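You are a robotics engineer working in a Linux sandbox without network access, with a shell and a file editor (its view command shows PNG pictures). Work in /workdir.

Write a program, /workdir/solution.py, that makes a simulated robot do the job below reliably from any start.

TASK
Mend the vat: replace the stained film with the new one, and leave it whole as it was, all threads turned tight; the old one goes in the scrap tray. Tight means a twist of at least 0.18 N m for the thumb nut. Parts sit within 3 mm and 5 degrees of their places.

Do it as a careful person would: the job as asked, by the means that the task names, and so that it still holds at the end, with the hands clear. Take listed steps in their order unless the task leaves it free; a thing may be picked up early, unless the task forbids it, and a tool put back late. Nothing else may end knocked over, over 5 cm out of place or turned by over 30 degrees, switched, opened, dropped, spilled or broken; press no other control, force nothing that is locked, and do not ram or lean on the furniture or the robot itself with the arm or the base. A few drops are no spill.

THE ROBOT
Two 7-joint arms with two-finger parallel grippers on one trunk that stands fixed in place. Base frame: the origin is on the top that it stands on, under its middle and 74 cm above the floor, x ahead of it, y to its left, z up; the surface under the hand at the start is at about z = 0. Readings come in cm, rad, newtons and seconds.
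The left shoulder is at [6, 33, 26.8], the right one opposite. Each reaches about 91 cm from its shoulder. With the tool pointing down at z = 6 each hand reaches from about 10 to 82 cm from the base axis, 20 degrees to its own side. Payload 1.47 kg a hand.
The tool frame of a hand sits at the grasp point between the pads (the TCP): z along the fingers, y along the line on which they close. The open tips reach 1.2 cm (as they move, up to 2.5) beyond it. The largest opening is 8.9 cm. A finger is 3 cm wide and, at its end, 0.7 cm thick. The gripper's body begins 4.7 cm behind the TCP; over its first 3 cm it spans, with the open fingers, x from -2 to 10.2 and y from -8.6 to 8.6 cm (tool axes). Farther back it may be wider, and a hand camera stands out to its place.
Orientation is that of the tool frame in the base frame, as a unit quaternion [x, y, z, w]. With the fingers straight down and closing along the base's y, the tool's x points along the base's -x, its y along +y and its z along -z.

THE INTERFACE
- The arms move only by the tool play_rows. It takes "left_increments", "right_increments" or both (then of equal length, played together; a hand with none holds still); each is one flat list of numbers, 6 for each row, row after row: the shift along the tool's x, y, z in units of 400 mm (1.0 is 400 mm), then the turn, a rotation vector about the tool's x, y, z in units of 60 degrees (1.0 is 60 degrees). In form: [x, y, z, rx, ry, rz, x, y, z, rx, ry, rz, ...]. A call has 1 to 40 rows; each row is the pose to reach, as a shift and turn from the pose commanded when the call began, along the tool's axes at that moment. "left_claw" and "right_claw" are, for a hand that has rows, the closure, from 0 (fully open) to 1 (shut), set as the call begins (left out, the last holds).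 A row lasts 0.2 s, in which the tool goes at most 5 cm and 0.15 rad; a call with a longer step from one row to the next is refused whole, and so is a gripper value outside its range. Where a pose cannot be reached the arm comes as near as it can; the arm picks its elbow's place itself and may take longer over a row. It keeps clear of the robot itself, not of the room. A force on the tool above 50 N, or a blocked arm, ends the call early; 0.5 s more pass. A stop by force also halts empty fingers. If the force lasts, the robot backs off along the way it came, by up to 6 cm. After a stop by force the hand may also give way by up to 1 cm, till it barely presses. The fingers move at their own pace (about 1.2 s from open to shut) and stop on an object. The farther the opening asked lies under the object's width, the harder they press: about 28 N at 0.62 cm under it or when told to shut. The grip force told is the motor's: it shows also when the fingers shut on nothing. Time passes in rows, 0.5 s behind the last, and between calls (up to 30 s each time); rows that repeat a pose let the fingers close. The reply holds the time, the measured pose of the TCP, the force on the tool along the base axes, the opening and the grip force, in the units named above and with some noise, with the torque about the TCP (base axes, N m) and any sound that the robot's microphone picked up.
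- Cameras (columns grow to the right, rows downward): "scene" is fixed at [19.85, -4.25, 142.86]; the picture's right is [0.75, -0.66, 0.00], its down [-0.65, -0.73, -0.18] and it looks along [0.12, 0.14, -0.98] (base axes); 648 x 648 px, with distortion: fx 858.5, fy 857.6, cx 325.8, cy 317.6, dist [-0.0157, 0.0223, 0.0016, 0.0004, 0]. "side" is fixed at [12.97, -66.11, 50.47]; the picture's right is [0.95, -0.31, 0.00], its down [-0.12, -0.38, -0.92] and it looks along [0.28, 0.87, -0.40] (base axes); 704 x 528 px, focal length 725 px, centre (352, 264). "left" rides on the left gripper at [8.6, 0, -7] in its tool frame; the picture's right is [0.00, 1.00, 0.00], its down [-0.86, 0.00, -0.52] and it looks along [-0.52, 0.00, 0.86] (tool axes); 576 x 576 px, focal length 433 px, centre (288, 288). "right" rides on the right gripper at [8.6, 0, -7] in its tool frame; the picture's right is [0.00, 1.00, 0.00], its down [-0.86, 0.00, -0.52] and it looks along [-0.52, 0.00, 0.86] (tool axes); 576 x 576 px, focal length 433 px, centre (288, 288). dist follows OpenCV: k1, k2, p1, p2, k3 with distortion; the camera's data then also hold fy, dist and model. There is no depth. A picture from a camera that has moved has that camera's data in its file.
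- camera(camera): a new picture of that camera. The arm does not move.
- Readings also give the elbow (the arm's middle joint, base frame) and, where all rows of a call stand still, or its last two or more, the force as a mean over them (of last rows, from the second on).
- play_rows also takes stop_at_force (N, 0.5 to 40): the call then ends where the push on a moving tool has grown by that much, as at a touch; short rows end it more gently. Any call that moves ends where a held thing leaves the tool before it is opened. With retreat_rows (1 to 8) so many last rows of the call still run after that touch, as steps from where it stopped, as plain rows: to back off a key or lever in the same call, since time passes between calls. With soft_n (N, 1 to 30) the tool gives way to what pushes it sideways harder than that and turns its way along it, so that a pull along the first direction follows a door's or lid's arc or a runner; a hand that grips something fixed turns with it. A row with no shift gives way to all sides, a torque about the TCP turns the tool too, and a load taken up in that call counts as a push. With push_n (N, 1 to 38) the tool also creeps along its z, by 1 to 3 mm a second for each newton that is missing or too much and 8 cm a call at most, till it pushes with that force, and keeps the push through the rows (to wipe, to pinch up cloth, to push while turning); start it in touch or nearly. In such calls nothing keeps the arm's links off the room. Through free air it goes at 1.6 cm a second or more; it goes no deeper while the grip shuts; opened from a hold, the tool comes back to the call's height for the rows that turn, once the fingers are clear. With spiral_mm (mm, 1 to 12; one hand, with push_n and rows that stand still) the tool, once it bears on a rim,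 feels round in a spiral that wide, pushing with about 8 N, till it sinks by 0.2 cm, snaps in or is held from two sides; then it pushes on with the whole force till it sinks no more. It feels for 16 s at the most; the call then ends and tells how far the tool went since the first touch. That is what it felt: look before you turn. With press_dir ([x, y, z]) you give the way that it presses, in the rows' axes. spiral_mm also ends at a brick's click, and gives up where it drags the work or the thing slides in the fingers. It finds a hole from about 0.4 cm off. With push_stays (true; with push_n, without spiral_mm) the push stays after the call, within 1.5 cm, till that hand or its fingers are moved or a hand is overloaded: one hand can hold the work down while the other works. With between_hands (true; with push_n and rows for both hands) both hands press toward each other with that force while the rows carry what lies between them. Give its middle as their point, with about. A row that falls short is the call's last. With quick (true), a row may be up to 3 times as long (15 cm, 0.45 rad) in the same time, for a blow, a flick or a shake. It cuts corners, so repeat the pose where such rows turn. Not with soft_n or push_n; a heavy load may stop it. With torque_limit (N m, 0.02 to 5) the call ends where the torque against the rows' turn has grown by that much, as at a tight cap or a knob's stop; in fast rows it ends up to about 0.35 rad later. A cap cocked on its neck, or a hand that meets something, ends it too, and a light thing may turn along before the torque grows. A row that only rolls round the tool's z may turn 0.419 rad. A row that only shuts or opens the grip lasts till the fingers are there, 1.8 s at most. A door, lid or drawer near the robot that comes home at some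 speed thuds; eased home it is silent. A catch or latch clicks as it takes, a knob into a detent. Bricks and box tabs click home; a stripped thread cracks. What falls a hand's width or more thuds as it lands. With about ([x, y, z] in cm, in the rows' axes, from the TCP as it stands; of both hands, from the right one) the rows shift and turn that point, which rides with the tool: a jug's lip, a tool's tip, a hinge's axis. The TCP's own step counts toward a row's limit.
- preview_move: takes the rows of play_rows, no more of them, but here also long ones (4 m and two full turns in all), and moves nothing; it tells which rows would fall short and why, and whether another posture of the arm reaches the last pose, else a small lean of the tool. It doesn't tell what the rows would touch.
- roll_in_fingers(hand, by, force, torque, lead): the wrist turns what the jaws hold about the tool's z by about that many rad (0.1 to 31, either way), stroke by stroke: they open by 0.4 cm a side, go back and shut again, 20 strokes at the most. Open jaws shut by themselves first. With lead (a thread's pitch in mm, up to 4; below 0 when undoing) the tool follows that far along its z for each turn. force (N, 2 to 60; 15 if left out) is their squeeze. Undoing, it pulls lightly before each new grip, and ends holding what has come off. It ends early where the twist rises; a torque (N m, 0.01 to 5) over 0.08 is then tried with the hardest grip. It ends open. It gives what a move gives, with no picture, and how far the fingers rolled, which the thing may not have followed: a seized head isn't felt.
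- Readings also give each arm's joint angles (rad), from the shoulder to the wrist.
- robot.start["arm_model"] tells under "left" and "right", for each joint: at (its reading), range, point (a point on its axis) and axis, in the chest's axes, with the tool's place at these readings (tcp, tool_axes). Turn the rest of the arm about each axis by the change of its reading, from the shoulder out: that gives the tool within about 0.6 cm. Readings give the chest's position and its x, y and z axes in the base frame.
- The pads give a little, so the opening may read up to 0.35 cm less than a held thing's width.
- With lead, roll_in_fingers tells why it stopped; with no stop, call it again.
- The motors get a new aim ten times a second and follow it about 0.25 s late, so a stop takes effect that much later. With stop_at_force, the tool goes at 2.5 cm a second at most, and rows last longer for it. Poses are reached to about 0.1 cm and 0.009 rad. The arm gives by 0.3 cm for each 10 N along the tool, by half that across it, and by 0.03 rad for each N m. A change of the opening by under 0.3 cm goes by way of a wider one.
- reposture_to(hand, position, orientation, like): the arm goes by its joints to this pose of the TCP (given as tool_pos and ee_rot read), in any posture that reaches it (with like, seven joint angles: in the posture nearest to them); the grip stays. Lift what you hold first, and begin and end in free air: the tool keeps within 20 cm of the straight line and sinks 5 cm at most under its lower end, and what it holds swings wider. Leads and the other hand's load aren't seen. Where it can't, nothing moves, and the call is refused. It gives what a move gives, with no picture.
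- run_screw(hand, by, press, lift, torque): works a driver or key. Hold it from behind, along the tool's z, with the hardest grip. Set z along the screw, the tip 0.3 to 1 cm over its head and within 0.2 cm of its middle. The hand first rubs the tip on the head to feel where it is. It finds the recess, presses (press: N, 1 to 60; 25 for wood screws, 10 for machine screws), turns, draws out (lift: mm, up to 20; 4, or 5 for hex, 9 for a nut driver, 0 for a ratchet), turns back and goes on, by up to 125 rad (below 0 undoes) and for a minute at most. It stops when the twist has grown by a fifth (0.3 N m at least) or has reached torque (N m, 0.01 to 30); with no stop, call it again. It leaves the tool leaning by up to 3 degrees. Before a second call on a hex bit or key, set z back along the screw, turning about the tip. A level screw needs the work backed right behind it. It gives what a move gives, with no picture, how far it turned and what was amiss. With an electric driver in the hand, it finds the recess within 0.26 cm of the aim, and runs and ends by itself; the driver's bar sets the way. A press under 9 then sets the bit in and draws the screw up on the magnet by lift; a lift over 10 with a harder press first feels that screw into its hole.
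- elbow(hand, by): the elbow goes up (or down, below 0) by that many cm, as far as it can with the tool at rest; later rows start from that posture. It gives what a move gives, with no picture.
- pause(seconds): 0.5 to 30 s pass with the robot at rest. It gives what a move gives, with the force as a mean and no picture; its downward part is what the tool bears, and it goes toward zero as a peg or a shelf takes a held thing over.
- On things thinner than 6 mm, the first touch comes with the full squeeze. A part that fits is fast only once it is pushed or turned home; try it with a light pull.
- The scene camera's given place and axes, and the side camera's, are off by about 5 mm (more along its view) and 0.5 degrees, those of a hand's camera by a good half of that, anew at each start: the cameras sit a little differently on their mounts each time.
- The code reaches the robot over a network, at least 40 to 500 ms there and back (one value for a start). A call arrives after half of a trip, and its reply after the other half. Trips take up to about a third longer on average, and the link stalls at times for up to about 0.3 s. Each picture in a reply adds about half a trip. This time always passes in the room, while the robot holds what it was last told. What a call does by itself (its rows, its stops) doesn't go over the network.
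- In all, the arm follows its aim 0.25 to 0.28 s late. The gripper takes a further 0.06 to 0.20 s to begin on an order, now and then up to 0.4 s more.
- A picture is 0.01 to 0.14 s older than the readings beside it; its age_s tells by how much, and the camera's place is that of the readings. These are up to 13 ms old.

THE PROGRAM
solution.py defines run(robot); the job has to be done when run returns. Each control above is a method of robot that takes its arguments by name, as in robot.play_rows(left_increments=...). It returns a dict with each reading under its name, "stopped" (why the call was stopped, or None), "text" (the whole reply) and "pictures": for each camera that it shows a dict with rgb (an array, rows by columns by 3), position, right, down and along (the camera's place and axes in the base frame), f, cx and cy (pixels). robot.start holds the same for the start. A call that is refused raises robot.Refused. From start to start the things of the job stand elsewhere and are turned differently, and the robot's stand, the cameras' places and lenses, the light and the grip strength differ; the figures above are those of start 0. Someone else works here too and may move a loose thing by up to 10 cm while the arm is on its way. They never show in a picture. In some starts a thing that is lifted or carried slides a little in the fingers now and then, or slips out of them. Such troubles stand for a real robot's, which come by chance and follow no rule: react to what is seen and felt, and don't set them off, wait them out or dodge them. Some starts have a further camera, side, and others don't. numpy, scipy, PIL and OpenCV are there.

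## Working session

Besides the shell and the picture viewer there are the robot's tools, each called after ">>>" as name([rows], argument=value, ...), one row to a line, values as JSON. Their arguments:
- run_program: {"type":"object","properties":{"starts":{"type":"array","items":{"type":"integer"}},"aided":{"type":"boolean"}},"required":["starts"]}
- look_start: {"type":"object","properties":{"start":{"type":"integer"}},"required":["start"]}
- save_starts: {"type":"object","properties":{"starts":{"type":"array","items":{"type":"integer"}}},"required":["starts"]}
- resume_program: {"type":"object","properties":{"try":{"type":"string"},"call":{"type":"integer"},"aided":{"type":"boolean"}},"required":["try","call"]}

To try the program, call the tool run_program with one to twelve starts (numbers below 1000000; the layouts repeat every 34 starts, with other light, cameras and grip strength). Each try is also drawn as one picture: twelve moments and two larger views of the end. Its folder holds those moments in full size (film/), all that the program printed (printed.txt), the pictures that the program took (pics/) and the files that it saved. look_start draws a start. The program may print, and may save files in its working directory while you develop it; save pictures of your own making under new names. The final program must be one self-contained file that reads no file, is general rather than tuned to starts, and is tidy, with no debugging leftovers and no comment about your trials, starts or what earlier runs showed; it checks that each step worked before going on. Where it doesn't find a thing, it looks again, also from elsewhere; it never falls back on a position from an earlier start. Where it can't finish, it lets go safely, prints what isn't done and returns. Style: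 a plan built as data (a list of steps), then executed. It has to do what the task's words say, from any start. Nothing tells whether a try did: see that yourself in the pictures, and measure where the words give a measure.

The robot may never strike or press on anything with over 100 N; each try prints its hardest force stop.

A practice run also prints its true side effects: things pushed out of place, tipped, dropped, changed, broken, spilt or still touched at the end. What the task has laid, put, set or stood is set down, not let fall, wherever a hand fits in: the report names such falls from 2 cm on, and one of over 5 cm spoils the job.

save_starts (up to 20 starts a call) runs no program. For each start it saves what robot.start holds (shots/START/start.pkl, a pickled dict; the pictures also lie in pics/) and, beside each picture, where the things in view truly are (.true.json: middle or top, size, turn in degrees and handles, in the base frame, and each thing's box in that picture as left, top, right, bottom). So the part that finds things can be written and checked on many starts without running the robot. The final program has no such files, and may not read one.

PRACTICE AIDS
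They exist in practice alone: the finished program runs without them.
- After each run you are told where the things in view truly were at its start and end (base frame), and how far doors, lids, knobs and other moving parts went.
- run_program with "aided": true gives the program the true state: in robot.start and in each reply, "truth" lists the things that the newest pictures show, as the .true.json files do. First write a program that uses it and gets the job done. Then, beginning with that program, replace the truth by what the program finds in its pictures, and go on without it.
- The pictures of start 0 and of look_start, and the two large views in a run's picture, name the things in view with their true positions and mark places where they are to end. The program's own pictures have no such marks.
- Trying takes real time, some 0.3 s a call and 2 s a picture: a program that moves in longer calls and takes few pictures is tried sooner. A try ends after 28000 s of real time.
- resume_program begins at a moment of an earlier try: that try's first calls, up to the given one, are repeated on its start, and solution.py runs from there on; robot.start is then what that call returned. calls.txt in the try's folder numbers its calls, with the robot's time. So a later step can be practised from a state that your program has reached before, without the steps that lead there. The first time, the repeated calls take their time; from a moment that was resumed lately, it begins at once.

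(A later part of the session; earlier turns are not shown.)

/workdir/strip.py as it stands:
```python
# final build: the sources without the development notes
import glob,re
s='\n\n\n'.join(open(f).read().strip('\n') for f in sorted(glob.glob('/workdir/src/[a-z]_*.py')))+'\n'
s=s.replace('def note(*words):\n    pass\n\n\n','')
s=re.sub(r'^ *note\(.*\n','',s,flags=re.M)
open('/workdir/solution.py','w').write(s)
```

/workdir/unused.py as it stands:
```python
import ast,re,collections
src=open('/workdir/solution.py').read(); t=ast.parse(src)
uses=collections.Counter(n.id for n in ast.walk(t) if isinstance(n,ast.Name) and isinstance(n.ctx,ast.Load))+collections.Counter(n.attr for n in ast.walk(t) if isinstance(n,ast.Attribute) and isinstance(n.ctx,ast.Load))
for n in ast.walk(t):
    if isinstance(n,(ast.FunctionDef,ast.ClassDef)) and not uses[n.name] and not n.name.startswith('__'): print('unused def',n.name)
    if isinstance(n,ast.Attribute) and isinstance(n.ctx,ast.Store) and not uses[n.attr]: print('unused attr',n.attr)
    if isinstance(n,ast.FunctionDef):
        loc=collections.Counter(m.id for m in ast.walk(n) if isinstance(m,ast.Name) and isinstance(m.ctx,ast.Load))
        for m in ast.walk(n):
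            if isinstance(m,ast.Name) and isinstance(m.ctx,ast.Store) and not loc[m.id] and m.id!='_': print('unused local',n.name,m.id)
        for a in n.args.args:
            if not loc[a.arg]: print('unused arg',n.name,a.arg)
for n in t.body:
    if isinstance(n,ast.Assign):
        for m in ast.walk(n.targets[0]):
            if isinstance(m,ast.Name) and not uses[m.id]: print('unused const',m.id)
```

```bash
cd /workdir && cat src/a_head.py src/b_shapes.py
```

```text
"""Mend the resin vat: swap the stained film for the new one and screw the vat together again.

Lengths are in cm, angles in rad, forces in N and torques in N m, all in the base frame
unless a name says otherwise. Poses are 4 x 4 matrices.
"""
import itertools
import re
from collections import namedtuple

import cv2
import numpy as np
from scipy import ndimage
from scipy.spatial.transform import Rotation


# ---------------------------------------------------------------- poses

UP = np.array([0.0, 0.0, 1.0])


def pose(position=(0, 0, 0), turn=(0, 0, 0)):
    """The pose with this position and this rotation vector."""
    T = np.eye(4)
    T[:3, :3] = Rotation.from_rotvec(turn).as_matrix()
    T[:3, 3] = position
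    return T


def flat(x, y, z, yaw):
    return pose((x, y, z), (0, 0, yaw))


def inverse(T):
    return np.linalg.inv(T)


def apply(T, points):
    return np.asarray(points, float) @ T[:3, :3].T + T[:3, 3]


def shifted(T, shift):
    return pose(shift) @ T


def raised(T, dz):
    return shifted(T, (0, 0, dz))


def backed(T, distance):
    """The pose drawn back along its own z."""
    return T @ pose(-distance * UP)


def at_height(T, z):
    return raised(T, z - T[2, 3])


def turn_of(T):
    return Rotation.from_matrix(T[:3, :3]).as_rotvec()


def yaw_of(T):
    return float(np.arctan2(T[1, 0], T[0, 0]))


def tilt_of(T):
    return float(np.arccos(np.clip(T[2, 2], -1, 1)))


def fallen(T):
    return tilt_of(T) > 0.8


def on_head(T):
    return tilt_of(T) > 2.4


def levelled(T):
    return flat(*T[:3, 3], yaw_of(T))


def wrap(angle, period=2 * np.pi):
    return (angle + period / 2) % period - period / 2


def heading(angle):
    return np.array([np.cos(angle), np.sin(angle), 0.0])


def bearing(vector):
    return float(np.arctan2(vector[1], vector[0]))


def pointing_down(position, side, pitch=0.0):
    """A tool pose with the fingers down and the hand camera toward the bearing `side`."""
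    return flat(*position, side) @ pose(turn=(np.pi, 0, 0)) @ pose(turn=(0, pitch, 0))


# ---------------------------------------------------------------- the shapes of the things

STUD_X, STUD_RADIUS, TIP_RADIUS, THREAD_TOP, STUD_TOP = 9.0, 0.3, 0.24, 4.2, 5.0
EAR_END, EAR_HALF, LAYER, HOLE_RADIUS = 10.3, 1.5, 0.9, 0.36
WINDOW, BEVEL = (6.5, 3.8), (0.015, 0.04)
SLEEVE_RADIUS, KNOB_RADIUS, KNOB_FOOT, NUT_HEIGHT = 0.7, 1.3, 2.3, 3.5
NUT_SEAT, THREAD_PITCH = 3.6, 0.1
TRAY_HALF, TRAY_HEIGHT, TRAY_FLOOR, TRAY_RIM = (13.0, 7.5), 2.6, 0.4, 0.6
HALF_TURN = flat(0, 0, 0, np.pi)
KNOB_MIDDLE, KNOB_RIBS, PLAY_ON_STUDS = (KNOB_FOOT + NUT_HEIGHT) / 2, 0.06, 0.03


def box(low, high):
    low, high = np.minimum(low, high), np.maximum(low, high)
    return np.concatenate([(low + high) / 2, (high - low) / 2])


MEMBRANE = box((-WINDOW[0] - 0.3, -WINDOW[1] - 0.3, 0), (WINDOW[0] + 0.3, WINDOW[1] + 0.3, 0.1))


def line(a, b, step=0.35, margin=0.2):
    """Points along a straight edge, each with the edge's direction."""
    a, b = np.array(a, float), np.array(b, float)
    length = np.linalg.norm(b - a)
    along = np.linspace(margin, length - margin, max(2, int(length / step)))
    direction = (b - a) / length
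    return np.hstack([a + along[:, None] * direction, np.tile(direction, (len(along), 1))])


def circle(x, z, radius, count):
    a = np.linspace(0, 2 * np.pi, count, endpoint=False)
    zero = 0 * a
    return np.column_stack([x + radius * np.cos(a), radius * np.sin(a), z + zero, -np.sin(a), np.cos(a), zero])


def rectangle(hx, hy, z, margin=0.2):
    corners = [(hx, hy, z), (-hx, hy, z), (-hx, -hy, z), (hx, -hy, z)]
    return np.vstack([line(corners[i - 1], corners[i], margin=margin) for i in range(4)])


class Shape:
    """Edges to look for, boxes that hide what lies behind them, and skins: a colour with points that show it.
    `top` is the height of the face that shows best from above. Posts are upright round parts.
    `roughness` tells how far the real outline strays from the edges; `falls` are the poses it may fall into."""

    def __init__(self, edges, boxes, skins, half, top, posts=(), roughness=0.0, falls=()):
        self.edges, self.boxes, self.skins = np.vstack(edges), np.vstack(boxes), skins
        self.half, self.top, self.posts = np.array(half), top, list(posts)
        self.roughness, self.falls = roughness, falls
        self.hull = self.edges[::4, :3]

    def bounds(self, margin):
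        """A box round the whole shape."""
        return box(np.array([*-self.half, 0]) - margin, np.array([*self.half, self.top]) + margin)

    def outline(self, eye):
        """The edges, with the flanks of the round parts as they show from the point `eye`."""
        flanks = []
        for x, radius, low, high in self.posts:
            toward = eye[:2] - (x, 0)
            spread = np.arccos(min(1.0, radius / max(np.linalg.norm(toward), 1e-6)))
            for sign in (1, -1):
                foot = (x, 0, 0) + radius * heading(bearing(toward) + sign * spread)
                flanks.append(line(foot + low * UP, foot + high * UP, 0.12, 0.1))
        return np.vstack([self.edges] + flanks)


def frame_shape(colour, bar, height=LAYER, studs=False, opaque=False):
    """A rectangular frame with an ear at each end; its origin is under its middle."""
    ix, iy = WINDOW
    ox, oy = ix + bar, iy + bar
    side, rim = BEVEL
    end, wide = EAR_END - side, EAR_HALF - side
    edges, posts = [], []
    boxes = [MEMBRANE] if opaque else []
    for z in (rim, height - rim):
        edges += [rectangle(ox - side, oy - side, z), rectangle(ix + side, iy + side, z)]
    for sx in (1, -1):
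        boxes += [box((sx * ix, -oy, 0), (sx * ox, oy, height)), box((-ox, sx * iy, 0), (ox, sx * oy, height)),
                  box((sx * ix, -EAR_HALF, 0), (sx * EAR_END, EAR_HALF, LAYER))]
        for z in (rim, LAYER - rim):
            edges.append(line((sx * end, -wide, z), (sx * end, wide, z)))
            edges += [line((sx * ox, y, z), (sx * end, y, z)) for y in (wide, -wide)]
        edges += [line((sx * (ox - side), y, 0), (sx * (ox - side), y, height)) for y in (oy - side, side - oy)]
        if studs:
            edges.append(circle(sx * STUD_X, STUD_TOP, TIP_RADIUS, 12))
            posts += [(sx * STUD_X, STUD_RADIUS, LAYER, THREAD_TOP), (sx * STUD_X, TIP_RADIUS, THREAD_TOP, STUD_TOP)]
        else:
            edges.append(circle(sx * STUD_X, LAYER - rim, HOLE_RADIUS, 14))
    skins = [(colour, rectangle(ox - bar / 2, oy - bar / 2, height)[::2, :3])]
    if studs:
        skins.append((colour, rectangle(ox, oy, height / 2)[::2, :3]))
    return Shape(edges, boxes, skins, (EAR_END, oy), height, posts)


def round_boxes(radius, low, high):
    """Boxes that fill most of an upright cylinder."""
    reaches = [radius * heading(angle)[:2] for angle in np.radians([12, 28, 45, 62, 78])]
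    return [box((*-reach, low), (*reach, high)) for reach in reaches]


def nut_rest(tilt):
    """A nut that touches the table, its knob over the origin and its axis tilted this far toward +x."""
    rims = ((0, SLEEVE_RADIUS), (KNOB_FOOT, KNOB_RADIUS), (NUT_HEIGHT, KNOB_RADIUS))
    height = max((KNOB_MIDDLE - z) * np.cos(tilt) + radius * np.sin(tilt) for z, radius in rims)
    return backed(pose(height * UP, (0, tilt, 0)), KNOB_MIDDLE)


ON_RIM, TIPPING, ON_HEAD = nut_rest(1.62), nut_rest(2.15), nut_rest(np.pi)
ON_SIDE = nut_rest(np.arctan2(KNOB_FOOT, KNOB_RADIUS - SLEEVE_RADIUS))


def nut_shape():
    """A brass sleeve under a black knob; its origin is the mouth of the sleeve."""
    edges = [circle(0, 0, SLEEVE_RADIUS, 36), circle(0, KNOB_FOOT, KNOB_RADIUS, 48),
             circle(0, NUT_HEIGHT, KNOB_RADIUS, 48)]
    boxes = round_boxes(SLEEVE_RADIUS, 0, KNOB_FOOT) + round_boxes(KNOB_RADIUS, KNOB_FOOT, NUT_HEIGHT)
    rings = [("black", NUT_HEIGHT, 0.4), ("black", NUT_HEIGHT, 0.9), ("black", KNOB_FOOT, 1.05),
             ("black", KNOB_MIDDLE, KNOB_RADIUS - 0.05), ("brass", 0, 0.52),
             ("brass", 0.6, SLEEVE_RADIUS - 0.05), ("brass", 1.5, SLEEVE_RADIUS - 0.05)]
    skins = [(colour, circle(0, z, radius, 16)[:, :3]) for colour, z, radius in rings]
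    posts = [(0, SLEEVE_RADIUS, 0, KNOB_FOOT), (0, KNOB_RADIUS, KNOB_FOOT, NUT_HEIGHT)]
    falls = (ON_SIDE, ON_RIM, ON_HEAD)
    return Shape(edges, boxes, skins, (KNOB_RADIUS, KNOB_RADIUS), NUT_HEIGHT, posts, KNOB_RIBS, falls)


def tray_shape():
    hx, hy = TRAY_HALF
    rim = TRAY_HEIGHT - 0.2
    skins = [(colour, rectangle(hx + out, hy + out, rim, 1.5)[::2, :3])
             for colour, out in (("green", -0.3), ("grey", 0.4))]
    boxes = [box((-hx, -hy, 0), (hx, hy, TRAY_FLOOR))]
    for sign in (1, -1):
        boxes += [box((sign * hx, -hy, 0), (sign * (hx - TRAY_RIM), hy, rim)),
                  box((-hx, sign * hy, 0), (hx, sign * (hy - TRAY_RIM), rim))]
    return Shape([rectangle(hx, hy, rim, 1.5)], boxes, skins, TRAY_HALF, rim, roughness=0.1)


SHAPES = {
    "foot": frame_shape("black", 1.4, studs=True),
    "stained film": frame_shape("brown", 1.0, opaque=True),
    "new film": frame_shape("blue", 1.0),
    "seal": frame_shape("red", 0.9),
    "wall": frame_shape("grey", 0.8, height=2.6),
    "first nut": nut_shape(),
    "second nut": nut_shape(),
    "tray": tray_shape(),
}
NUTS = ("first nut", "second nut")
SEATS = {
    "foot": np.zeros(3),
    "stained film": LAYER * UP,
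    "new film": LAYER * UP,
    "seal": 2 * LAYER * UP,
    "wall": 3 * LAYER * UP,
    "first nut": np.array([STUD_X, 0, NUT_SEAT]),
    "second nut": np.array([-STUD_X, 0, NUT_SEAT]),
}


def pile_shape(names):
    """The shape of the foot with these parts, listed from the bottom up, in their seats."""
    frames = [name for name in names if name not in NUTS]
    edges, skins, posts = [], [], []
    boxes = [MEMBRANE + (0, 0, LAYER, 0, 0, 0)] if len(frames) > 1 else []
    for name in frames[::-1] + [name for name in names if name in NUTS]:
        shape, seat = SHAPES[name], SEATS[name]
        edges.append(shape.edges + (*seat, 0, 0, 0))
        boxes.append(shape.boxes + (*seat, 0, 0, 0))
        skins += [(colour, points + seat) for colour, points in shape.skins]
        posts += [(x + seat[0], radius, low + seat[2], high + seat[2]) for x, radius, low, high in shape.posts]
    top = SEATS[frames[-1]][2] + SHAPES[frames[-1]].top
    return Shape(edges, boxes, skins, SHAPES["foot"].half, top, posts, PLAY_ON_STUDS)


def like_poses(name, T):
    """The poses in which the thing takes up the same place as at T."""
    count = 16 if name in NUTS else 2
    return [T @ flat(0, 0, 0, 2 * np.pi * i / count) for i in range(count)]


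def lowest(name, T):
    """The height of the thing's lowest point at this pose."""
    return apply(T, SHAPES[name].hull)[:, 2].min()


def bar_width(name):
    return SHAPES[name].half[1] - WINDOW[1]


def held_width(name, grasp):
    """How far apart the fingers are when the tool has this pose in the frame of the thing that they hold."""
    if name not in NUTS:
        return bar_width(name)
    return NUT_HEIGHT if abs(grasp[2, 1]) > 0.7 else 2 * KNOB_RADIUS


def tip_reach(opening):
    """How far the finger tips lie beyond the TCP at this opening."""
    return float(np.interp(opening, [0, 1.8, 2.7, 4.0, 6.2, 8.9], [2.5, 2.54, 2.52, 2.42, 2.09, 1.25]))


def finger_boxes(opening):
    """Boxes round the fingers and their knuckles, in the tool frame."""
    tip, inner = tip_reach(opening), opening / 2 - 0.06
    sections = [(1.25, 0.9, -0.1, 1.0), (1.6, 0.9, 1.0, 4.2), (1.4, 1.5, 1.4, 4.2), (1.9, 2.0, 3.5, 5.2),
                (1.9, 3.0, 5.2, 8.0)]
    return np.array([box((-wide, side * inner, tip - near), (wide, side * (inner + thick), tip - far))
                     for side in (1, -1) for wide, thick, near, far in sections])


def corners(boxes):
    signs = np.array(list(itertools.product((-1, 1), repeat=3)))
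    return (boxes[:, None, :3] + signs * boxes[:, None, 3:]).reshape(-1, 3)


def hand_hull(opening):
    """Points on the outside of the fingers, the gripper's body and the camera, in the tool frame."""
    span = 6.5 + 0.24 * opening
    body = [(x, y, -4.7) for x in (-2, 2) for y in np.linspace(-span, span, 7)]
    camera = [(x, y, -4.7) for x in (4, 6, 8, 10.2) for y in (-2.2, 0, 2.2)]
    wrist = np.vstack([circle(0, -11.0, 7.0, 16), circle(0, -24.0, 5.0, 8)])[:, :3]
    fingers = corners(finger_boxes(opening))
    return np.vstack([fingers, np.unique(fingers * (0, 1, 1), axis=0), body, camera, wrist])
```

```bash
cd /workdir && cat src/d_room.py src/f_planning.py
```

```text
# ---------------------------------------------------------------- what is where

FLOOR_LOW, FLOOR_HIGH, FLOOR_CELL = (-10, -76), (70, 76), 0.5
FLOOR = grid(FLOOR_LOW, FLOOR_HIGH, FLOOR_CELL)


def on_floor(layer, points):
    """The values that a map of the table has under these points."""
    cells = np.round((points[..., :2] - FLOOR_LOW) / FLOOR_CELL).astype(int)
    cells = np.clip(cells, 0, np.array(layer.shape) - 1)
    return layer[cells[..., 0], cells[..., 1]]


def footprint(T, block, margin):
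    """The cells of the table within the margin of a box at this pose."""
    outline = (apply(T, corners(block[None]))[:, :2] - FLOOR_LOW) / FLOOR_CELL
    outline = cv2.convexHull(np.round(outline[:, ::-1] * 16).astype(np.int32))
    cells = np.zeros(FLOOR.shape[:2], np.uint8)
    cv2.fillConvexPoly(cells, outline, 1, shift=4)
    cv2.polylines(cells, [outline], True, 1, max(1, int(2 * margin / FLOOR_CELL)), shift=4)
    return cells > 0


class Room:
    """The poses of the things at rest, the parts in the pile on the foot, and a map of the bare table."""

    def __init__(self):
        self.pile = ["foot", "stained film", "seal", "wall", *NUTS]
        self.poses = {}
        self.bare = np.zeros(FLOOR.shape[:2], bool)
        self.clutter = np.zeros(FLOOR.shape[:2])

    def unit(self, name):
        """The name under which a part is looked for: the pile goes by its foot."""
        return "foot" if name in self.pile else name

    def shape(self, unit):
        return pile_shape(self.pile) if unit == "foot" else SHAPES[unit]

    def seat(self, name):
        return self.poses["foot"] @ pose(SEATS[name])

    def pose(self, name):
        return self.seat(name) if name in self.pile else self.poses[name]

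    def resting(self, without=()):
        names = [name for name in SHAPES if self.unit(name) in self.poses]
        return [name for name in names if name not in without]

    def members(self, unit):
        return list(self.pile) if unit == "foot" else [unit]

    def solids(self, without=()):
        return [(self.pose(name), SHAPES[name].boxes) for name in self.resting(without)]

    def note(self, unit, T):
        """Records a pose; of those in which the thing looks the same, the nearest to its last one is kept."""
        if unit in self.poses and (unit not in NUTS or on_head(T) or not fallen(T)):
            T = max(like_poses(unit, T), key=lambda like: like[:3, 0] @ self.poses[unit][:3, 0])
        self.poses[unit] = T

    def twin_at(self, name, T):
        """Whether a nut at this pose would have its knob where the other nut has."""
        knobs = [apply(self.pose(other), KNOB_MIDDLE * UP) for other in self.resting([name]) if other in NUTS]
        return name in NUTS and any(np.linalg.norm((apply(T, KNOB_MIDDLE * UP) - knob)[:2]) < 2 for knob in knobs)

    def floors(self):
        """What a dropped nut may come to rest on, other than the table, as poses and boxes."""
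        floors = [(self.pose(name), MEMBRANE) for name in self.resting() if "film" in name]
        floors += [(self.seat(name), box((-0.6, -0.6, 0), (0.6, 0.6, THREAD_TOP - NUT_SEAT))) for name in NUTS]
        return floors + [(self.poses["tray"], SHAPES["tray"].boxes[0])]

    def floor_under(self, T):
        """The height of the floor under this pose."""
        return max([0] + [floor[2, 3] + 2 * block[5] for floor, block in self.floors()
                          if np.all(np.abs(inverse(floor) @ T)[:2, 3] < block[3:5])])

    def take(self, name):
        if name in self.pile:
            self.pile.remove(name)
        self.poses.pop(name, None)

    def add_to_pile(self, name):
        self.poses.pop(name, None)
        self.pile.append(name)

    def read_floor(self, views):
        """Maps the bare table. Whatever else is not a known thing is clutter that may rise away from its rim."""
        known = [(self.pose(name), SHAPES[name].bounds(1.3)[None]) for name in self.resting()]
        points = FLOOR.reshape(-1, 3)
        seen, busy = np.zeros_like(self.bare), np.zeros_like(self.bare)
        for view in views:
            plain = view.sample(cv2.erode(view.colours["table"], np.ones((5, 5))), view.project(FLOOR)) > 0.3
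            fingers = [(tool, boxes + (0, 0, 0, 0.7, 0.7, 0.7)) for tool, boxes in view.fingers]
            seen |= view.visible(points, fingers).reshape(seen.shape)
            busy |= view.visible(points, known + fingers).reshape(seen.shape) & ~plain
        labels, _ = ndimage.label(seen & ~ndimage.binary_dilation(busy, iterations=2))
        table = np.isin(labels, [on_floor(labels, T[:3, 3]) for T in self.poses.values()]) & (labels > 0)
        self.bare = ndimage.binary_dilation(table, iterations=2)
        depth = ndimage.distance_transform_edt(~self.bare & (FLOOR[..., 0] > 14)) * FLOOR_CELL
        self.clutter = np.where(depth > 1, np.minimum(1.5 + 1.5 * depth, 20), 0)

    def heights(self, margin, without=()):
        """For each cell of the table, the height of the tallest thing within the margin."""
        heights = ndimage.maximum_filter(self.clutter, 1 + 2 * int(margin / FLOOR_CELL))
        for name in self.resting(without):
            T, shape = self.pose(name), SHAPES[name]
            posts = [box((x - r, -r, low), (x + r, r, high)) for x, r, low, high in shape.posts]
            for block in [*shape.boxes, *posts]:
                top = apply(T, corners(block[None]))[:, 2].max()
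                heights = np.maximum(heights, top * footprint(T, block, margin))
        return heights

    def spare_room(self, booked, without=()):
        """For each cell of the table, the distance to the nearest place that is not bare or is booked."""
        free = self.bare.copy()
        for name, T in [*booked.items(), *((name, self.pose(name)) for name in self.resting(without))]:
            free &= ~footprint(T, SHAPES[name].bounds(0), 0)
        return ndimage.distance_transform_edt(free) * FLOOR_CELL
# ---------------------------------------------------------------- choosing grips, places and ways

FINGER_ROOM, WRIST_LENGTH, LEANS = 1.4, 28.0, (-0.62, 0.88)
NUT_OPENING = 2 * KNOB_RADIUS + FINGER_ROOM
NUT_GRASP = pointing_down((KNOB_FOOT - 0.1 + tip_reach(2 * KNOB_RADIUS)) * UP, 0)
SIDE_MARGIN, CARRY_HEIGHT, EMPTY_HEIGHT = 1.5, 4.0, 9.0
STOPOVERS = [(x, y, share) for x in (22, 30, 38) for y in range(-40, 41, 10) for share in (0, 0.5, 1)]


def open_width(name, grasp):
    return held_width(name, grasp) + FINGER_ROOM


def headroom(load):
    """How far a hand with this load keeps above things; a frame may sag in the fingers."""
    return 1.2 if load in (None, *NUTS) else 2.8


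def frame_grasps(name, offsets):
    """Tool poses in a frame's own axes: on a long bar, this far toward the ear that the camera sees."""
    width = bar_width(name)
    z = max(SHAPES[name].top - 2.2, 0.27 if "film" in name else 0.2) + tip_reach(width)
    return [T @ pointing_down((x, side * (WINDOW[1] + width / 2), z), 0)
            for T in like_poses(name, np.eye(4)) for x in offsets for side in (1, -1)]


def righting_grasps(T):
    """Tool poses in the frame of a fallen nut, at various leans: across its knob, or from end to end if it lies."""
    rest, found = nut_rest(tilt_of(T)), []
    holds = [(KNOB_MIDDLE, 2 * KNOB_RADIUS, 0), (NUT_HEIGHT / 2, NUT_HEIGHT, np.pi / 2)]
    for z, width, side in holds[:1 if on_head(T) else 2]:
        centre = apply(rest, z * UP)
        for turn, pitch in itertools.product((0, np.pi), (-0.52, -0.26, 0.0, 0.26, 0.52, 0.79)):
            depth = min(0.9, (centre[2] - 0.25 - 1.25 * abs(np.sin(pitch))) / np.cos(pitch))
            if depth > -0.1:
                found.append(inverse(rest) @ backed(pointing_down(centre, side + turn, pitch), tip_reach(width) - depth))
    return found


def grasps(name, T, loose):
    """The tool poses in the thing's frame that it may be taken by at pose T, each with a cost for its risk."""
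    if name in NUTS:
        ways = righting_grasps(T) if fallen(T) else [like @ NUT_GRASP for like in like_poses(name, np.eye(4))]
        return [(grasp, 8 * abs(pitch_of(T @ grasp)) + 20 * abs(grasp[2, 1])) for grasp in ways]
    usual, spare = ((1.8, 3.2, 4.4), (0.0,)) if name == "new film" else ((1.8, 0.0), (3.2, 4.4))
    return [(grasp, risk + 3 * abs(abs(grasp[0, 3]) - 1.8))
            for offsets, risk in ((usual, 0), (spare * loose, 40)) for grasp in frame_grasps(name, offsets)]


def rights_at_once(grasp):
    """Whether the hand can stand a nut upright with this grasp."""
    return LEANS[0] < pitch_of(grasp) < LEANS[1] and grasp[2, 2] < -0.6


def overlap(heights, points):
    """How far each set of points reaches down into what stands on the table."""
    return (on_floor(heights, points) - points[..., 2]).max(axis=-1)


def likeness(A, B):
    """How alike two tool poses are, from 0 to 1, whatever their distance along the tool."""
    across = np.linalg.norm((inverse(A) @ B)[:2, 3])
    return np.exp(-(across / 3) ** 2) * (0.25 + 0.75 * np.exp(-(wrap(side_of(A) - side_of(B)) / 0.6) ** 2))


def strain(hand, tool, hull, heights):
    """How awkward a pose is for the hand; infinite where it will not do."""
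    distance, wrist = hand.distance(tool), abs(hand.wrist(tool))
    if not nearest_reach(tool) <= distance <= FARTHEST or wrist > WRIST_RANGE:
        return np.inf
    folded = tool[2, 3] < 10 and hand.distance(backed(tool, WRIST_LENGTH + 9)) < 17.5
    along_forearm = tool[:3, 2] @ heading(bearing(tool[:3, 3] - hand.base)) > 0.1 + 0.025 * tool[2, 3]
    if folded or along_forearm or abs(tool[2, 1]) > 0.85 or not LEANS[0] < pitch_of(tool) < LEANS[1]:
        return np.inf
    points = apply(tool, hull)
    gap = hand.gap(points)
    if gap < 0.5:
        return np.inf
    near, far = sorted([distance, hand.distance(backed(tool, WRIST_LENGTH))])
    approach = np.arange(0, 9, 1.5) if tool[2, 2] > -0.98 else np.zeros(1)
    swept = points - approach[:, None, None] * tool[:3, 2]
    excess = np.array([24 - near, far - 55, wrist - 1.8, 2.5 - gap, overlap(heights, swept).max()])
    return np.maximum(excess, 0) @ (2, 1, 8, 8, 60) + 100 * sum(likeness(tool, T) for T in hand.failures)


def free_sweep(hand, position, heights):
    """The widest range of wrist angles through which the hand can turn at this position."""
    angles = np.arange(-2.9, 2.91, 0.05)
    hull = hand_hull(NUT_OPENING)
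    points = np.array([apply(pointing_down(position, bearing(position - hand.base) + a), hull) for a in angles])
    labels, count = ndimage.label((hand.gap(points) > 0.8) & (overlap(heights, points) < 0))
    runs = [angles[labels == label] for label in range(1, count + 1)]
    widest = max(runs, key=len, default=np.zeros(1))
    return widest[0], widest[-1]


def free_spots(room, name, near, booked):
    """Places on the bare table for the thing, those close to `near` and snug among the others first."""
    shape, margin = SHAPES[name], 2.8 if name in NUTS else 2.0
    spare = room.spare_room(booked, without=[name])
    middles = grid((10, -60), (50, 60), 1.0).reshape(-1, 3)
    middles = middles[on_floor(spare, middles) > shape.half[1] + margin]
    outline = np.vstack([rectangle(*(shape.half * k), 0, 0)[::3, :3] for k in (0.5, 1)])
    ranked = []
    for yaw in [0.0] if name in NUTS else np.radians(np.arange(0, 180, 10)):
        clear = on_floor(spare, middles[:, None] + apply(flat(0, 0, 0, yaw), outline))
        cost = np.linalg.norm(middles - near, axis=1) + 3 * clear.mean(axis=1) - 6 * np.minimum(clear.min(axis=1), 3.5)
        ranked += [(cost[i], *middles[i], yaw) for i in np.flatnonzero(clear.min(axis=1) >= margin)]
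    given = np.zeros((0, 3))
    for _, x, y, z, yaw in sorted(ranked):
        if not np.any((np.hypot(*(given[:, :2] - (x, y)).T) < 3) & (np.abs(wrap(given[:, 2] - yaw, np.pi)) < 0.4)):
            given = np.vstack([given, (x, y, yaw)])
            yield flat(x, y, z, yaw)


def placings(name, spot):
    """A few ways to set the thing down on a spot."""
    return like_poses(name, spot)[::4 if name in NUTS else 1]


def trace(hand, goal, stopover):
    """Poses from the hand's own to the goal, by way of a stopover (x, y, share of the turn) if one is given."""
    start = hand.pose
    turn = (hand.wrist(goal) - hand.wrist(start, hand.last_joint)
            + wrap(bearing(goal[:3, 3] - hand.base) - bearing(start[:3, 3] - hand.base)))
    first, last = [inverse(pointing_down(T[:3, 3], side_of(T))) @ T for T in (start, goal)]
    lean = step_between(first, last)
    marks = [np.array([*start[:3, 3], 0]), np.array([*goal[:3, 3], 1])]
    if stopover:
        marks.insert(1, np.array([*stopover[:2], (start[2, 3] + goal[2, 3]) / 2, stopover[2]]))
    samples = marks[:1]
    for a, b in zip(marks, marks[1:]):
        swing = (b[3] - a[3]) * np.hypot(turn, np.linalg.norm(lean))
        count = int(max(np.linalg.norm((b - a)[:3]) / ROW_SHIFT * 1.15, swing / ROW_TURN * 1.02)) + 1
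        samples += list(np.linspace(a, b, count + 1)[1:])
    return [pointing_down(at[:3], side_of(start) + at[3] * turn) @ nudged(first, at[3] * lean) for at in samples]


def clear_way(hand, poses, hull, heights):
    """The poses raised above everything in the way, a load no higher than need be, and the cost of that way."""
    z = np.array([T[2, 3] for T in poses])
    need = z + overlap(heights, np.array([apply(T, hull) for T in poses]))
    if hand.load:
        need[[0, -1]] = np.maximum(need, z)[[0, -1]]
    apart = np.abs(np.subtract.outer(*[np.arange(len(z))] * 2))
    safe = (need - 1.5 * np.maximum(apart - 1, 0)).max(axis=1)
    safe = safe if hand.load else np.maximum(safe, z)
    poses = [at_height(T, height) for T, height in zip(poses, safe)]
    gaps = hand.gap(np.array([apply(T, hull) for T in poses]))
    distances = np.array([hand.distance(T) for T in poses])
    wrists = np.unwrap([hand.wrist(T, hand.last_joint) for T in poses])
    faults = np.maximum(0, [min(2.5, gaps[0], gaps[-1]) - 0.2 - gaps.min(),
                            min(21, distances[0], distances[-1]) - 0.5 - distances.min(),
                            5 * (np.abs(wrists).max() - max(WRIST_RANGE, abs(wrists[0])) - 0.1),
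                            0.2 * (safe.max() - max(z.max(), 14) - 3)])
    if gaps.min() < min(0.3, gaps[0] - 0.1, gaps[-1] - 0.1):
        faults[0] = np.inf
    return poses, faults.sum()


def travel(hand, room, goal, opening=None):
    """Takes the hand and its load to the goal, clear of the things and of the robot itself."""
    if hand.tangled and not hand.load:
        hand.untangle()
    opening = None if hand.load else opening
    hull = hand.hull(max(hand.opening, opening or 0))
    heights = np.maximum(room.heights(SIDE_MARGIN) + headroom(hand.load), CARRY_HEIGHT if hand.load else EMPTY_HEIGHT)

    def ways():
        direct = clear_way(hand, trace(hand, goal, None), hull, heights)
        if direct[1] == 0:
            yield direct[0]
        detours = [clear_way(hand, trace(hand, goal, stopover), hull, heights) for stopover in STOPOVERS]
        ranked = sorted(detours + [direct] if direct[1] > 0 else detours, key=lambda way: len(way[0]) + 20 * way[1])
        yield from [way for way, fault in ranked[:9:3] if fault < np.inf]

    for way in ways():
        marks = [hand.pose, *way[int(way[0][2, 3] < hand.pose[2, 3] + 0.3):], goal]
        poses = [T for a, b in zip(marks, marks[1:]) for T in straight(a, b)]
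        if hand.in_reach(poses) == 1:
            return hand.follow(poses, opening)
    hand.failures.append(goal)
    raise Trouble(f"there is no clear way for the {hand.name} hand")


def crowding(hands, T):
    """By how much the nuts of a vat at this pose are too near to the robot for a hand to turn them."""
    nuts = apply(T, [SEATS[name] for name in NUTS])[:, :2]
    limits = [(hand.base[:2], 20.0) for hand in hands] + [(np.zeros(2), 14.5)]
    return max(limit - np.linalg.norm(nuts - centre, axis=1).min() for centre, limit in limits)


def roomy_places(hands, room):
    """Poses that the vat can be moved to and worked on at, the best first."""
    start, spare = room.poses["foot"], room.spare_room({}, without=room.pile)
    outline = SHAPES["foot"].hull
    ranked = []
    for x, y, turn in itertools.product(range(-8, 15), range(-14, 15), np.radians(range(-45, 46, 15))):
        step = np.array([x, y, 0, 0, 0, turn])
        goal = nudged(start, step)
        crowded = crowding(hands, goal)
        clear = on_floor(spare, apply(goal, outline)).min() if crowded < -0.5 else 0
        if clear >= 1.5:
            on_way = on_floor(spare, np.vstack([apply(nudged(start, k * step), outline) for k in (0.25, 0.5, 0.75)]))
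            cost = np.hypot(x, y) + 10 * abs(turn) + 3 * max(crowded + 3, 0) + 3 * max(3.5 - clear, 0)
            ranked.append((cost + 200 * np.mean(on_way < 0.6), goal))
    return [goal for _, goal in sorted(ranked, key=lambda place: place[0])]
```

```bash
cd /workdir && cat src/c_vision.py
```

```text
# ---------------------------------------------------------------- seeing

Fit = namedtuple("Fit", "pose matched seen coloured")


def colour_masks(rgb):
    """For each colour of the things, and for the bare table, how well each pixel shows it, from 0 to 1."""
    image = cv2.GaussianBlur(rgb.astype(np.float32), (0, 0), 0.8)
    pixels = image[::4, ::4].reshape(-1, 3)
    plain = pixels[(np.ptp(pixels, axis=1) < 0.3 * pixels.max(axis=1)) & (pixels.min(axis=1) > 60)]
    table = np.median(plain if len(plain) > 200 else pixels, axis=0) + 1
    r, g, b = np.moveaxis(image / table, 2, 0)
    level = np.maximum(np.maximum(r, g), b)
    scale = level + 0.08

    def ramp(value, low, high):
        return np.clip((value - low) / (high - low), 0, 1)

    chroma = (level - np.minimum(np.minimum(r, g), b)) / scale
    warm = ramp(g / (r + 1e-3), 0.5, 0.62) * ramp((g - b) / scale, 0.04, 0.1) * ramp((r - g) / scale, 0.02, 0.06)
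    soft = cv2.GaussianBlur(np.log(level + 0.1), (0, 0), 1.2)
    slope = np.hypot(*np.gradient(soft))
    return {
        "table": ramp(-slope, -0.022, -0.012) * ramp(-chroma, -0.12, -0.08) * ramp(level, 0.45, 0.55),
        "blue": ramp((b - r) / scale, 0.15, 0.3) * ramp((b - g) / scale, 0.06, 0.14),
        "red": ramp((r - np.maximum(g, b)) / scale, 0.25, 0.42),
        "green": ramp((g - np.maximum(r, b)) / scale, 0.08, 0.18),
        "brown": warm * ramp(chroma, 0.12, 0.2),
        "brass": warm * ramp((g - b) / scale, 0.25, 0.4),
        "black": ramp(-level, -0.68, -0.55) * ramp(-chroma, -0.32, -0.2),
        "grey": ramp(level, 0.35, 0.5) * ramp(-chroma, -0.22, -0.14),
    }


class View:
    """One picture, with the pose of its camera and of the fingers. Veils let edges through, but not colours."""

    def __init__(self, picture, mount=None, tool=None, opening=None, veils=()):
        self.rgb = np.asarray(picture["rgb"])[:, :, :3]
        self.image = cv2.GaussianBlur(self.rgb.astype(np.float32), (0, 0), 0.7)
        axes = np.column_stack([picture[key] for key in ("right", "down", "along")])
        self.given = pose(picture["position"], Rotation.from_matrix(axes).as_rotvec())
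        self.camera = self.given if mount is None else self.given @ mount
        self.focal = np.array([picture["f"], picture.get("fy", picture["f"])], float)
        self.centre = np.array([picture["cx"], picture["cy"]], float) - 0.5
        self.dist = np.array(picture.get("dist", np.zeros(5)), float)
        self.veils = veils
        self.fingers = [] if tool is None else [(tool, finger_boxes(opening))]
        self.colours = colour_masks(self.rgb)

    @property
    def eye(self):
        return self.camera[:3, 3]

    def project(self, points):
        """Pixels of these points; those behind the camera or far beside it go far out of the picture."""
        local = apply(inverse(self.camera), points)
        xy = local[..., :2] / np.maximum(local[..., 2:], 1e-3)
        x, y = np.moveaxis(np.clip(xy, -1.5, 1.5), -1, 0)
        k1, k2, p1, p2, k3 = self.dist
        r2 = x * x + y * y
        gain = 1 + r2 * (k1 + r2 * (k2 + r2 * k3))
        bent = np.stack([x * gain + 2 * p1 * x * y + p2 * (r2 + 2 * x * x),
                         y * gain + p1 * (r2 + 2 * y * y) + 2 * p2 * x * y], axis=-1)
        return np.where(((r2 < 2) & (local[..., 2] > 1))[..., None], bent * self.focal + self.centre, -1e4)

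    def locate(self, pixel, z):
        """The point at height z that shows at this pixel."""
        x, y = cv2.undistortPoints(((pixel - self.centre) / self.focal)[None, None], np.eye(3), self.dist)[0, 0]
        ray = self.camera[:3, :3] @ (x, y, 1)
        return self.eye + ray * (z - self.eye[2]) / min(ray[2], -1e-3)

    def inside(self, pixels, border=4):
        size = np.array(self.rgb.shape[1::-1])
        return np.all((pixels > border) & (pixels < size - 1 - border), axis=-1)

    def visible(self, points, solids=()):
        """Which points lie in the picture and behind none of the solids, given as (pose, boxes)."""
        clear = self.inside(self.project(points))
        for T, boxes in itertools.chain(solids, self.fingers):
            back = inverse(T)
            eye = apply(back, self.eye)
            ray = apply(back, points[clear]) - eye
            ray = np.where(np.abs(ray) < 1e-9, 1e-9, ray)[:, None]
            middle, half = boxes[:, :3] - eye, boxes[:, 3:] - np.minimum(boxes[:, 3:] / 2, 0.06)
            a, b = (middle - half) / ray, (middle + half) / ray
            enter, leave = np.minimum(a, b).max(axis=2), np.maximum(a, b).min(axis=2)
            clear[clear] = ~np.any((enter < leave) & (enter < 1) & (leave > 0), axis=1)
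        return clear

    def sample(self, image, pixels):
        pixels = pixels.astype(np.float32)
        return cv2.remap(image, pixels[..., 0], pixels[..., 1], cv2.INTER_LINEAR)

    def shades(self, colour, points, solids=()):
        """How well each of the visible ones among these points shows the colour."""
        points = points[self.visible(points, [*solids, *self.veils])]
        return self.sample(self.colours[colour], self.project(points)[None])[0] if len(points) else np.zeros(0)

    def match_edges(self, shape, T, solids, reach):
        """For the visible edge points: the point, its normal in the picture, the distance in pixels
        to the nearest picture edge within reach, and the strength of that edge (0 where there is none)."""
        edges = shape.outline(apply(inverse(T), self.eye))
        points, directions = apply(T, edges[:, :3]), edges[:, 3:] @ T[:3, :3].T
        shown = self.visible(points, [(T, shape.boxes), *solids])
        points, directions = points[shown], directions[shown]
        if not len(points):
            return points, np.zeros((0, 2)), np.zeros(0), np.zeros(0)
        pixels = self.project(points)
        along = self.project(points + 0.01 * directions) - pixels
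        along /= np.linalg.norm(along, axis=1, keepdims=True) + 1e-12
        normals = along[:, ::-1] * (1, -1)
        steps = np.arange(-reach - 1, reach + 1.01, 0.5)
        across = pixels[:, None] + steps[None, :, None] * normals[:, None]
        profile = sum(self.sample(self.image, across + k * along[:, None]) for k in (-1.5, 0, 1.5)) / 3
        slope = np.linalg.norm(profile[:, 2:] - profile[:, :-2], axis=2)
        left, here, right = slope[:, :-2], slope[:, 1:-1], slope[:, 2:]
        steps = steps[2:-2]
        peaks = (here >= left) & (here > right) & (here > 4)
        appeal = peaks * np.minimum(here, 40) * np.exp(-0.5 * (steps / (0.6 * reach)) ** 2)
        rows, best = np.arange(len(points)), appeal.argmax(axis=1)
        left, here, right = left[rows, best], here[rows, best], right[rows, best]
        offsets = steps[best] + 0.25 * (left - right) / np.minimum(left - 2 * here + right, -1e-6)
        found = peaks[rows, best]
        return points, normals, np.where(found, offsets, 0), found * np.minimum(here / 25, 1)

    def edge_rows(self, shape, T, solids, reach):
        """Weighted least-squares rows that tie the thing's pose (columns 0 to 5) and the camera's
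        mount (columns 6 to 11) to the picture's edges (column 12)."""
        points, normals, offsets, strength = self.match_edges(shape, T, solids, reach)
        local = apply(inverse(self.camera), points)
        pull = normals * self.focal / local[:, 2:]
        pull = np.column_stack([pull, -np.sum(pull * local[:, :2], axis=1) / local[:, 2]])
        in_base = pull @ self.camera[:3, :3].T
        rows = np.hstack([in_base, np.cross(points - T[:3, 3], in_base), -pull, -np.cross(local, pull),
                          offsets[:, None]])
        weights = strength / (1 + (offsets / (0.3 * reach)) ** 2)
        return rows * np.sqrt(weights)[:, None]


LYING = np.array([3, 3, 1e-3, 1e-4, 1e-4, 0.3])
LOOSE = np.array([3, 3, 1.0, 0.15, 0.15, 0.3])
MOUNT_SPREAD = np.array([0.3, 0.3, 0.4, 0.006, 0.006, 0.006])
HELD_FRAME = np.array([0.5, 0.03, 0.3, 0.02, 0.1, 0.005])
HELD_NUT = np.array([0.12, 0.03, 0.3, 0.003, 0.02, 1e-4])
REACHES, WIDE_REACHES = (10, 8, 6, 4, 3, 2, 2, 2), (18, 14, 10, 6, 4, 3, 2, 2)
SLIDES, SWINGS = (0.0, 0.4, 0.8, 1.2), np.linspace(-0.15, 0.15, 7)


def nudged(T, step):
    """The pose shifted by step[:3] and turned about its own origin by step[3:]."""
    return pose(T[:3, 3] + step[:3], step[3:]) @ pose(-T[:3, 3]) @ T


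def step_between(A, B):
    """The step that nudges pose A to pose B."""
    return np.concatenate([B[:3, 3] - A[:3, 3], turn_of(B @ inverse(A))])


def judge(views, shape, T, solids):
    """The share of the visible edges that the pictures show, their number, and how well the colours show."""
    slack = shape.roughness * views[0].focal[0] / np.linalg.norm(T[:3, 3] - views[0].eye)
    matches = [view.match_edges(shape, T, solids, 2 + slack) for view in views]
    good = np.concatenate([(strength > 0) & (np.abs(offsets) < 1.2 + slack) for _, _, offsets, strength in matches])
    solids = [(T, shape.boxes), *solids]
    shades = np.concatenate([view.shades(colour, apply(T, points), solids)
                             for colour, points in shape.skins for view in views])
    return Fit(T, good.sum() / (len(good) + 5), len(good), (shades.sum() + 1.4) / (len(shades) + 2))


def fit_shape(views, shape, guess, solids=(), spread=LYING, reaches=REACHES, axes=np.eye(3)):
    """The pose near the guess at which the shape's edges lie on those of the pictures.
    `spread` tells how far each shift and turn, along `axes`, may be expected to be from the guess."""
    T = guess
    prior = np.kron(np.eye(2), axes.T) / np.asarray(spread)[:, None]
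    for reach in reaches:
        rows = np.vstack([view.edge_rows(shape, T, solids, reach) for view in views])
        A = np.vstack([rows[:, :6], prior])
        b = np.concatenate([rows[:, 12], -prior @ step_between(guess, T)])
        T = nudged(T, np.linalg.lstsq(A, b, rcond=None)[0])
    return judge(views, shape, T, solids)


def best_fit(views, shape, guesses, solids=(), spread=LYING, axes=np.eye(3), enough=0.72):
    """The fit from the first guess that matches well enough, or else the best one."""
    fits = []
    for guess in guesses:
        fits.append(fit_shape(views, shape, guess, solids, spread, axes=axes))
        if fits[-1].matched > enough:
            break
    return max(fits, key=lambda fit: merit(fit, shape))


def fit_mount(views, shape, poses):
    """How the hand camera sits on its mount, and the pose of a shape that stood still on the table.
    `poses` tells where each of the views shows the shape if the camera sits as given."""
    T, mount = at_height(levelled(poses[0]), 0), np.zeros(6)
    start, prior = T, np.diag(1 / np.concatenate([[3, 3, 0.1, 1e-3, 1e-3, 0.3], MOUNT_SPREAD]))
    for reach in (3, 6, 4, 3, 2, 2, 2):
        blocks = [view.edge_rows(shape, seen, (), reach) for view, seen in zip(views, poses)]
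        for rows, seen in zip(blocks, poses):
            rows[:, 12] += rows[:, :6] @ step_between(T, seen)
        rows = np.vstack(blocks)
        so_far = np.concatenate([step_between(start, T), mount])
        step = np.linalg.lstsq(np.vstack([rows[:, :12], prior]), np.concatenate([rows[:, 12], -prior @ so_far]),
                               rcond=None)[0]
        T, mount = nudged(T, step[:6]), mount + step[6:]
        poses = [T] * len(views)
        for view in views:
            view.camera = view.given @ pose(mount[:3], mount[3:])
    return pose(mount[:3], mount[3:]), T


def grid(low, high, cell):
    """Points on the table, indexed by x and y."""
    x, y = np.meshgrid(np.arange(low[0], high[0], cell), np.arange(low[1], high[1], cell), indexing="ij")
    return np.stack([x, y, 0 * x], axis=-1)


def gather(layer, offsets, weights, border):
    """For each cell of a padded layer, the weighted mean of the layer at these offsets from it."""
    rows, columns = np.array(layer.shape) - 2 * border
    total = np.zeros((rows, columns), np.float32)
    for (i, j), weight in zip(np.round(offsets[:, :2]).astype(int) + border, weights / len(offsets)):
        cv2.scaleAdd(layer[i:i + rows, j:j + columns], float(weight), total, total)
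    return total


def propose(view, shape, z, solids, count=3, cell=0.25):
    """Level poses at height z for which the picture shows something like the shape's top face."""
    coarse = grid((-4, -76), (68, 76), 4 * cell) + (z + shape.top) * UP
    shown = view.visible(coarse.reshape(-1, 3), solids).reshape(coarse.shape[:2])
    if shown.sum() < 20:
        return []
    i, j, rows, columns = cv2.boundingRect(shown.T.astype(np.uint8))
    shown = np.kron(shown[i:i + rows, j:j + columns], np.ones((4, 4)))
    points = coarse[i, j] + grid((0, 0), np.array(shown.shape) * cell, cell)
    pixels = view.project(points)
    border = int(np.linalg.norm(shape.half) / cell) + 5

    def layer(values):
        return np.pad(cv2.GaussianBlur((values * shown).astype(np.float32), (0, 0), 0.8), border)

    gx, gy = np.gradient(view.sample(view.image, pixels), axis=(0, 1))
    xx, xy, yy = [np.sum(a * b, axis=2) for a, b in ((gx, gx), (gx, gy), (gy, gy))]
    weight = view.inside(pixels) / (xx + yy + 60)
    cosine, sine = layer((xx - yy) * weight), layer(2 * xy * weight)
    skins = {}
    for colour, skin in shape.skins:
        above = skin[0, 2] - shape.top
        if above > -0.1:
            shades = layer(view.sample(view.colours[colour], view.project(points + above * UP)))
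            skins.setdefault(colour, []).append((shades, skin[::1 + len(skin) // 30]))
    face = shape.edges[(np.abs(shape.edges[:, 2] - shape.top) < 0.1) & (shape.edges[:, 5] == 0)]
    face = face[::1 + len(face) // 90]
    yaws = np.radians(np.arange(0, 180, 3)) if shape.half[0] > shape.half[1] else [0.0]
    scores = []
    for yaw in yaws:
        turn = flat(0, 0, 0, yaw)
        edge, twice = apply(turn, face[:, :3]) / cell, 2 * (yaw + np.arctan2(face[:, 4], face[:, 3]))
        score = gather(cosine, edge, -np.cos(twice), border) + gather(sine, edge, -np.sin(twice), border)
        for alike in skins.values():
            score *= 0.05 + np.mean([gather(shades, apply(turn, skin) / cell, np.ones(len(skin)), border)
                                     for shades, skin in alike], axis=0)
        scores.append(score)
    best, which = np.max(scores, axis=0), np.argmax(scores, axis=0)
    found, least = [], max(0.01, 0.4 * best.max())
    while len(found) < count and best.max() > least:
        at = np.unravel_index(best.argmax(), best.shape)
        found.append(flat(*points[at][:2], z, yaws[which[at]]))
        best[np.linalg.norm(points - points[at], axis=2) < 0.5 * shape.half[1]] = 0
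    return found


def propose_fallen(view, shape, z, solids, allowed):
    """Fallen poses on a floor at height z that suit a patch of brass in the picture."""
    _, _, stats, centres = cv2.connectedComponentsWithStats((view.colours["brass"] > 0.5).astype(np.uint8))
    found = []
    for pixel, rest in itertools.product(centres[1:][stats[1:, cv2.CC_STAT_AREA] > 30], shape.falls):
        x, y, height = apply(rest, UP)
        place = view.locate(pixel, z + height)
        poses = [flat(*place[:2], z, yaw) @ pose((-x, -y, 0)) @ rest for yaw in np.radians(range(0, 360, 24))]
        fits = [judge([view], shape, T, solids) for T in poses if allowed(T)]
        found += [fit.pose for fit in sorted(fits, key=lambda fit: -fit.coloured)[:2] if fit.coloured > 0.4]
    return found


def merit(fit, shape):
    """How surely a fit shows the shape, from 0 to 1."""
    return fit.matched * fit.coloured * min(1.0, fit.seen / (0.2 * len(shape.edges)))


def rank(fit, shape):
    """The merit of a fit, with a little more for one that accounts for more of the picture."""
    return merit(fit, shape) + 0.2 * fit.seen / len(shape.edges)


def polish(view, shape, fit, solids, spread):
    """The fit, or a better one that is reached by starting again a little beside it."""
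    steps = [size * axis for size in (0.22, -0.22, 0.45, -0.45)
             for axis, free in zip(np.eye(6)[:3], spread) if free > 0.1]
    while fit.matched < 0.8:
        fits = (fit_shape([view], shape, nudged(fit.pose, step), solids, spread, REACHES[2:]) for step in steps)
        better = next((other for other in fits if merit(other, shape) > merit(fit, shape) + 0.04), None)
        if better is None:
            break
        fit = better
    return fit


def search(views, shape, heights, solids=(), spread=LYING, allowed=lambda T: True, hints=()):
    """The best fit of the shape at any allowed pose in one of the pictures, or None."""
    fits = [(view, fit_shape([view], shape, hint, solids, spread, WIDE_REACHES)) for view in views for hint in hints]
    for view, z in itertools.product(views, heights):
        guesses = propose(view, shape, z, solids) + propose_fallen(view, shape, z, solids, allowed)
        fits += [(view, fit_shape([view], shape, guess, solids, spread)) for guess in guesses if allowed(guess)]
    best = sorted(fits, key=lambda pair: -rank(pair[1], shape))[:2]
    fits = [polish(view, shape, fit, solids, spread) for view, fit in best if fit.coloured > 0.4]
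    return max(fits, key=lambda fit: rank(fit, shape), default=None)


def fit_held(view, name, tool, grip, opening):
    """The fit of a thing that had this grip, and may since have slid down and swung about the pads."""
    shape, before = SHAPES[name], tool @ grip
    pads = apply(tool, (0, 0, tip_reach(opening) - 0.3))
    spread, swings = (HELD_NUT, [0.0]) if name in NUTS else (HELD_FRAME, SWINGS)

    def likelihood(fit):
        sideways = (apply(fit.pose @ inverse(before), pads) - pads)[:2]
        return merit(fit, shape) - 0.2 * np.linalg.norm(sideways)

    fits, T = [], before
    for slides in (SLIDES, (-0.4, 0.0, 0.4), (-0.4, 0.0, 0.4)):
        guesses = [pose(pads - slide * UP, swing * tool[:3, 1]) @ pose(-pads) @ T
                   for slide in slides for swing in swings]
        fits += [fit_shape([view], shape, guess, (), spread, WIDE_REACHES, tool[:3, :3]) for guess in guesses]
        best = max(fits, key=likelihood)
        if best.matched > 0.68:
            break
        T = best.pose
    return best
```

```bash
cd /workdir && python3 strip.py && python3 -m py_compile solution.py && python3 unused.py; awk 'length>120 {print FILENAME": "FNR": "length}' solution.py; grep -n "note(" solution.py; wc solution.py; python3 -m pyflakes solution.py 2>&1 | head; grep -n "open(\|import \|truth\|pickle" solution.py
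```

```text
unused def run
unused arg sample self
unused arg check_load self
unused arg best_target self
unused arg let_go self
unused arg turn_left self
unused arg free_turn self
unused arg comes_off self
solution.py: 1043: 121
723:    def note(self, unit, T):
1290:        room.note(unit, raised(fit.pose, -lowest(unit, fit.pose)) if fallen(fit.pose) else at_height(fit.pose, 0))
1330:            room.note("foot", at_height(fit.pose, 0))
1340:        room.note("foot", at_height(levelled(T), 0))
1386:        self.room.note(unit, fit.pose)
1668:        room.note("foot", at_height(levelled(hand.pose @ grip), 0))
1684:            room.note("foot", fit.pose)
 2031 11957 97323 solution.py
python3.13: No module named pyflakes
6:import itertools
7:import re
8:from collections import namedtuple
10:import cv2
11:import numpy as np
12:from scipy import ndimage
13:from scipy.spatial.transform import Rotation
```

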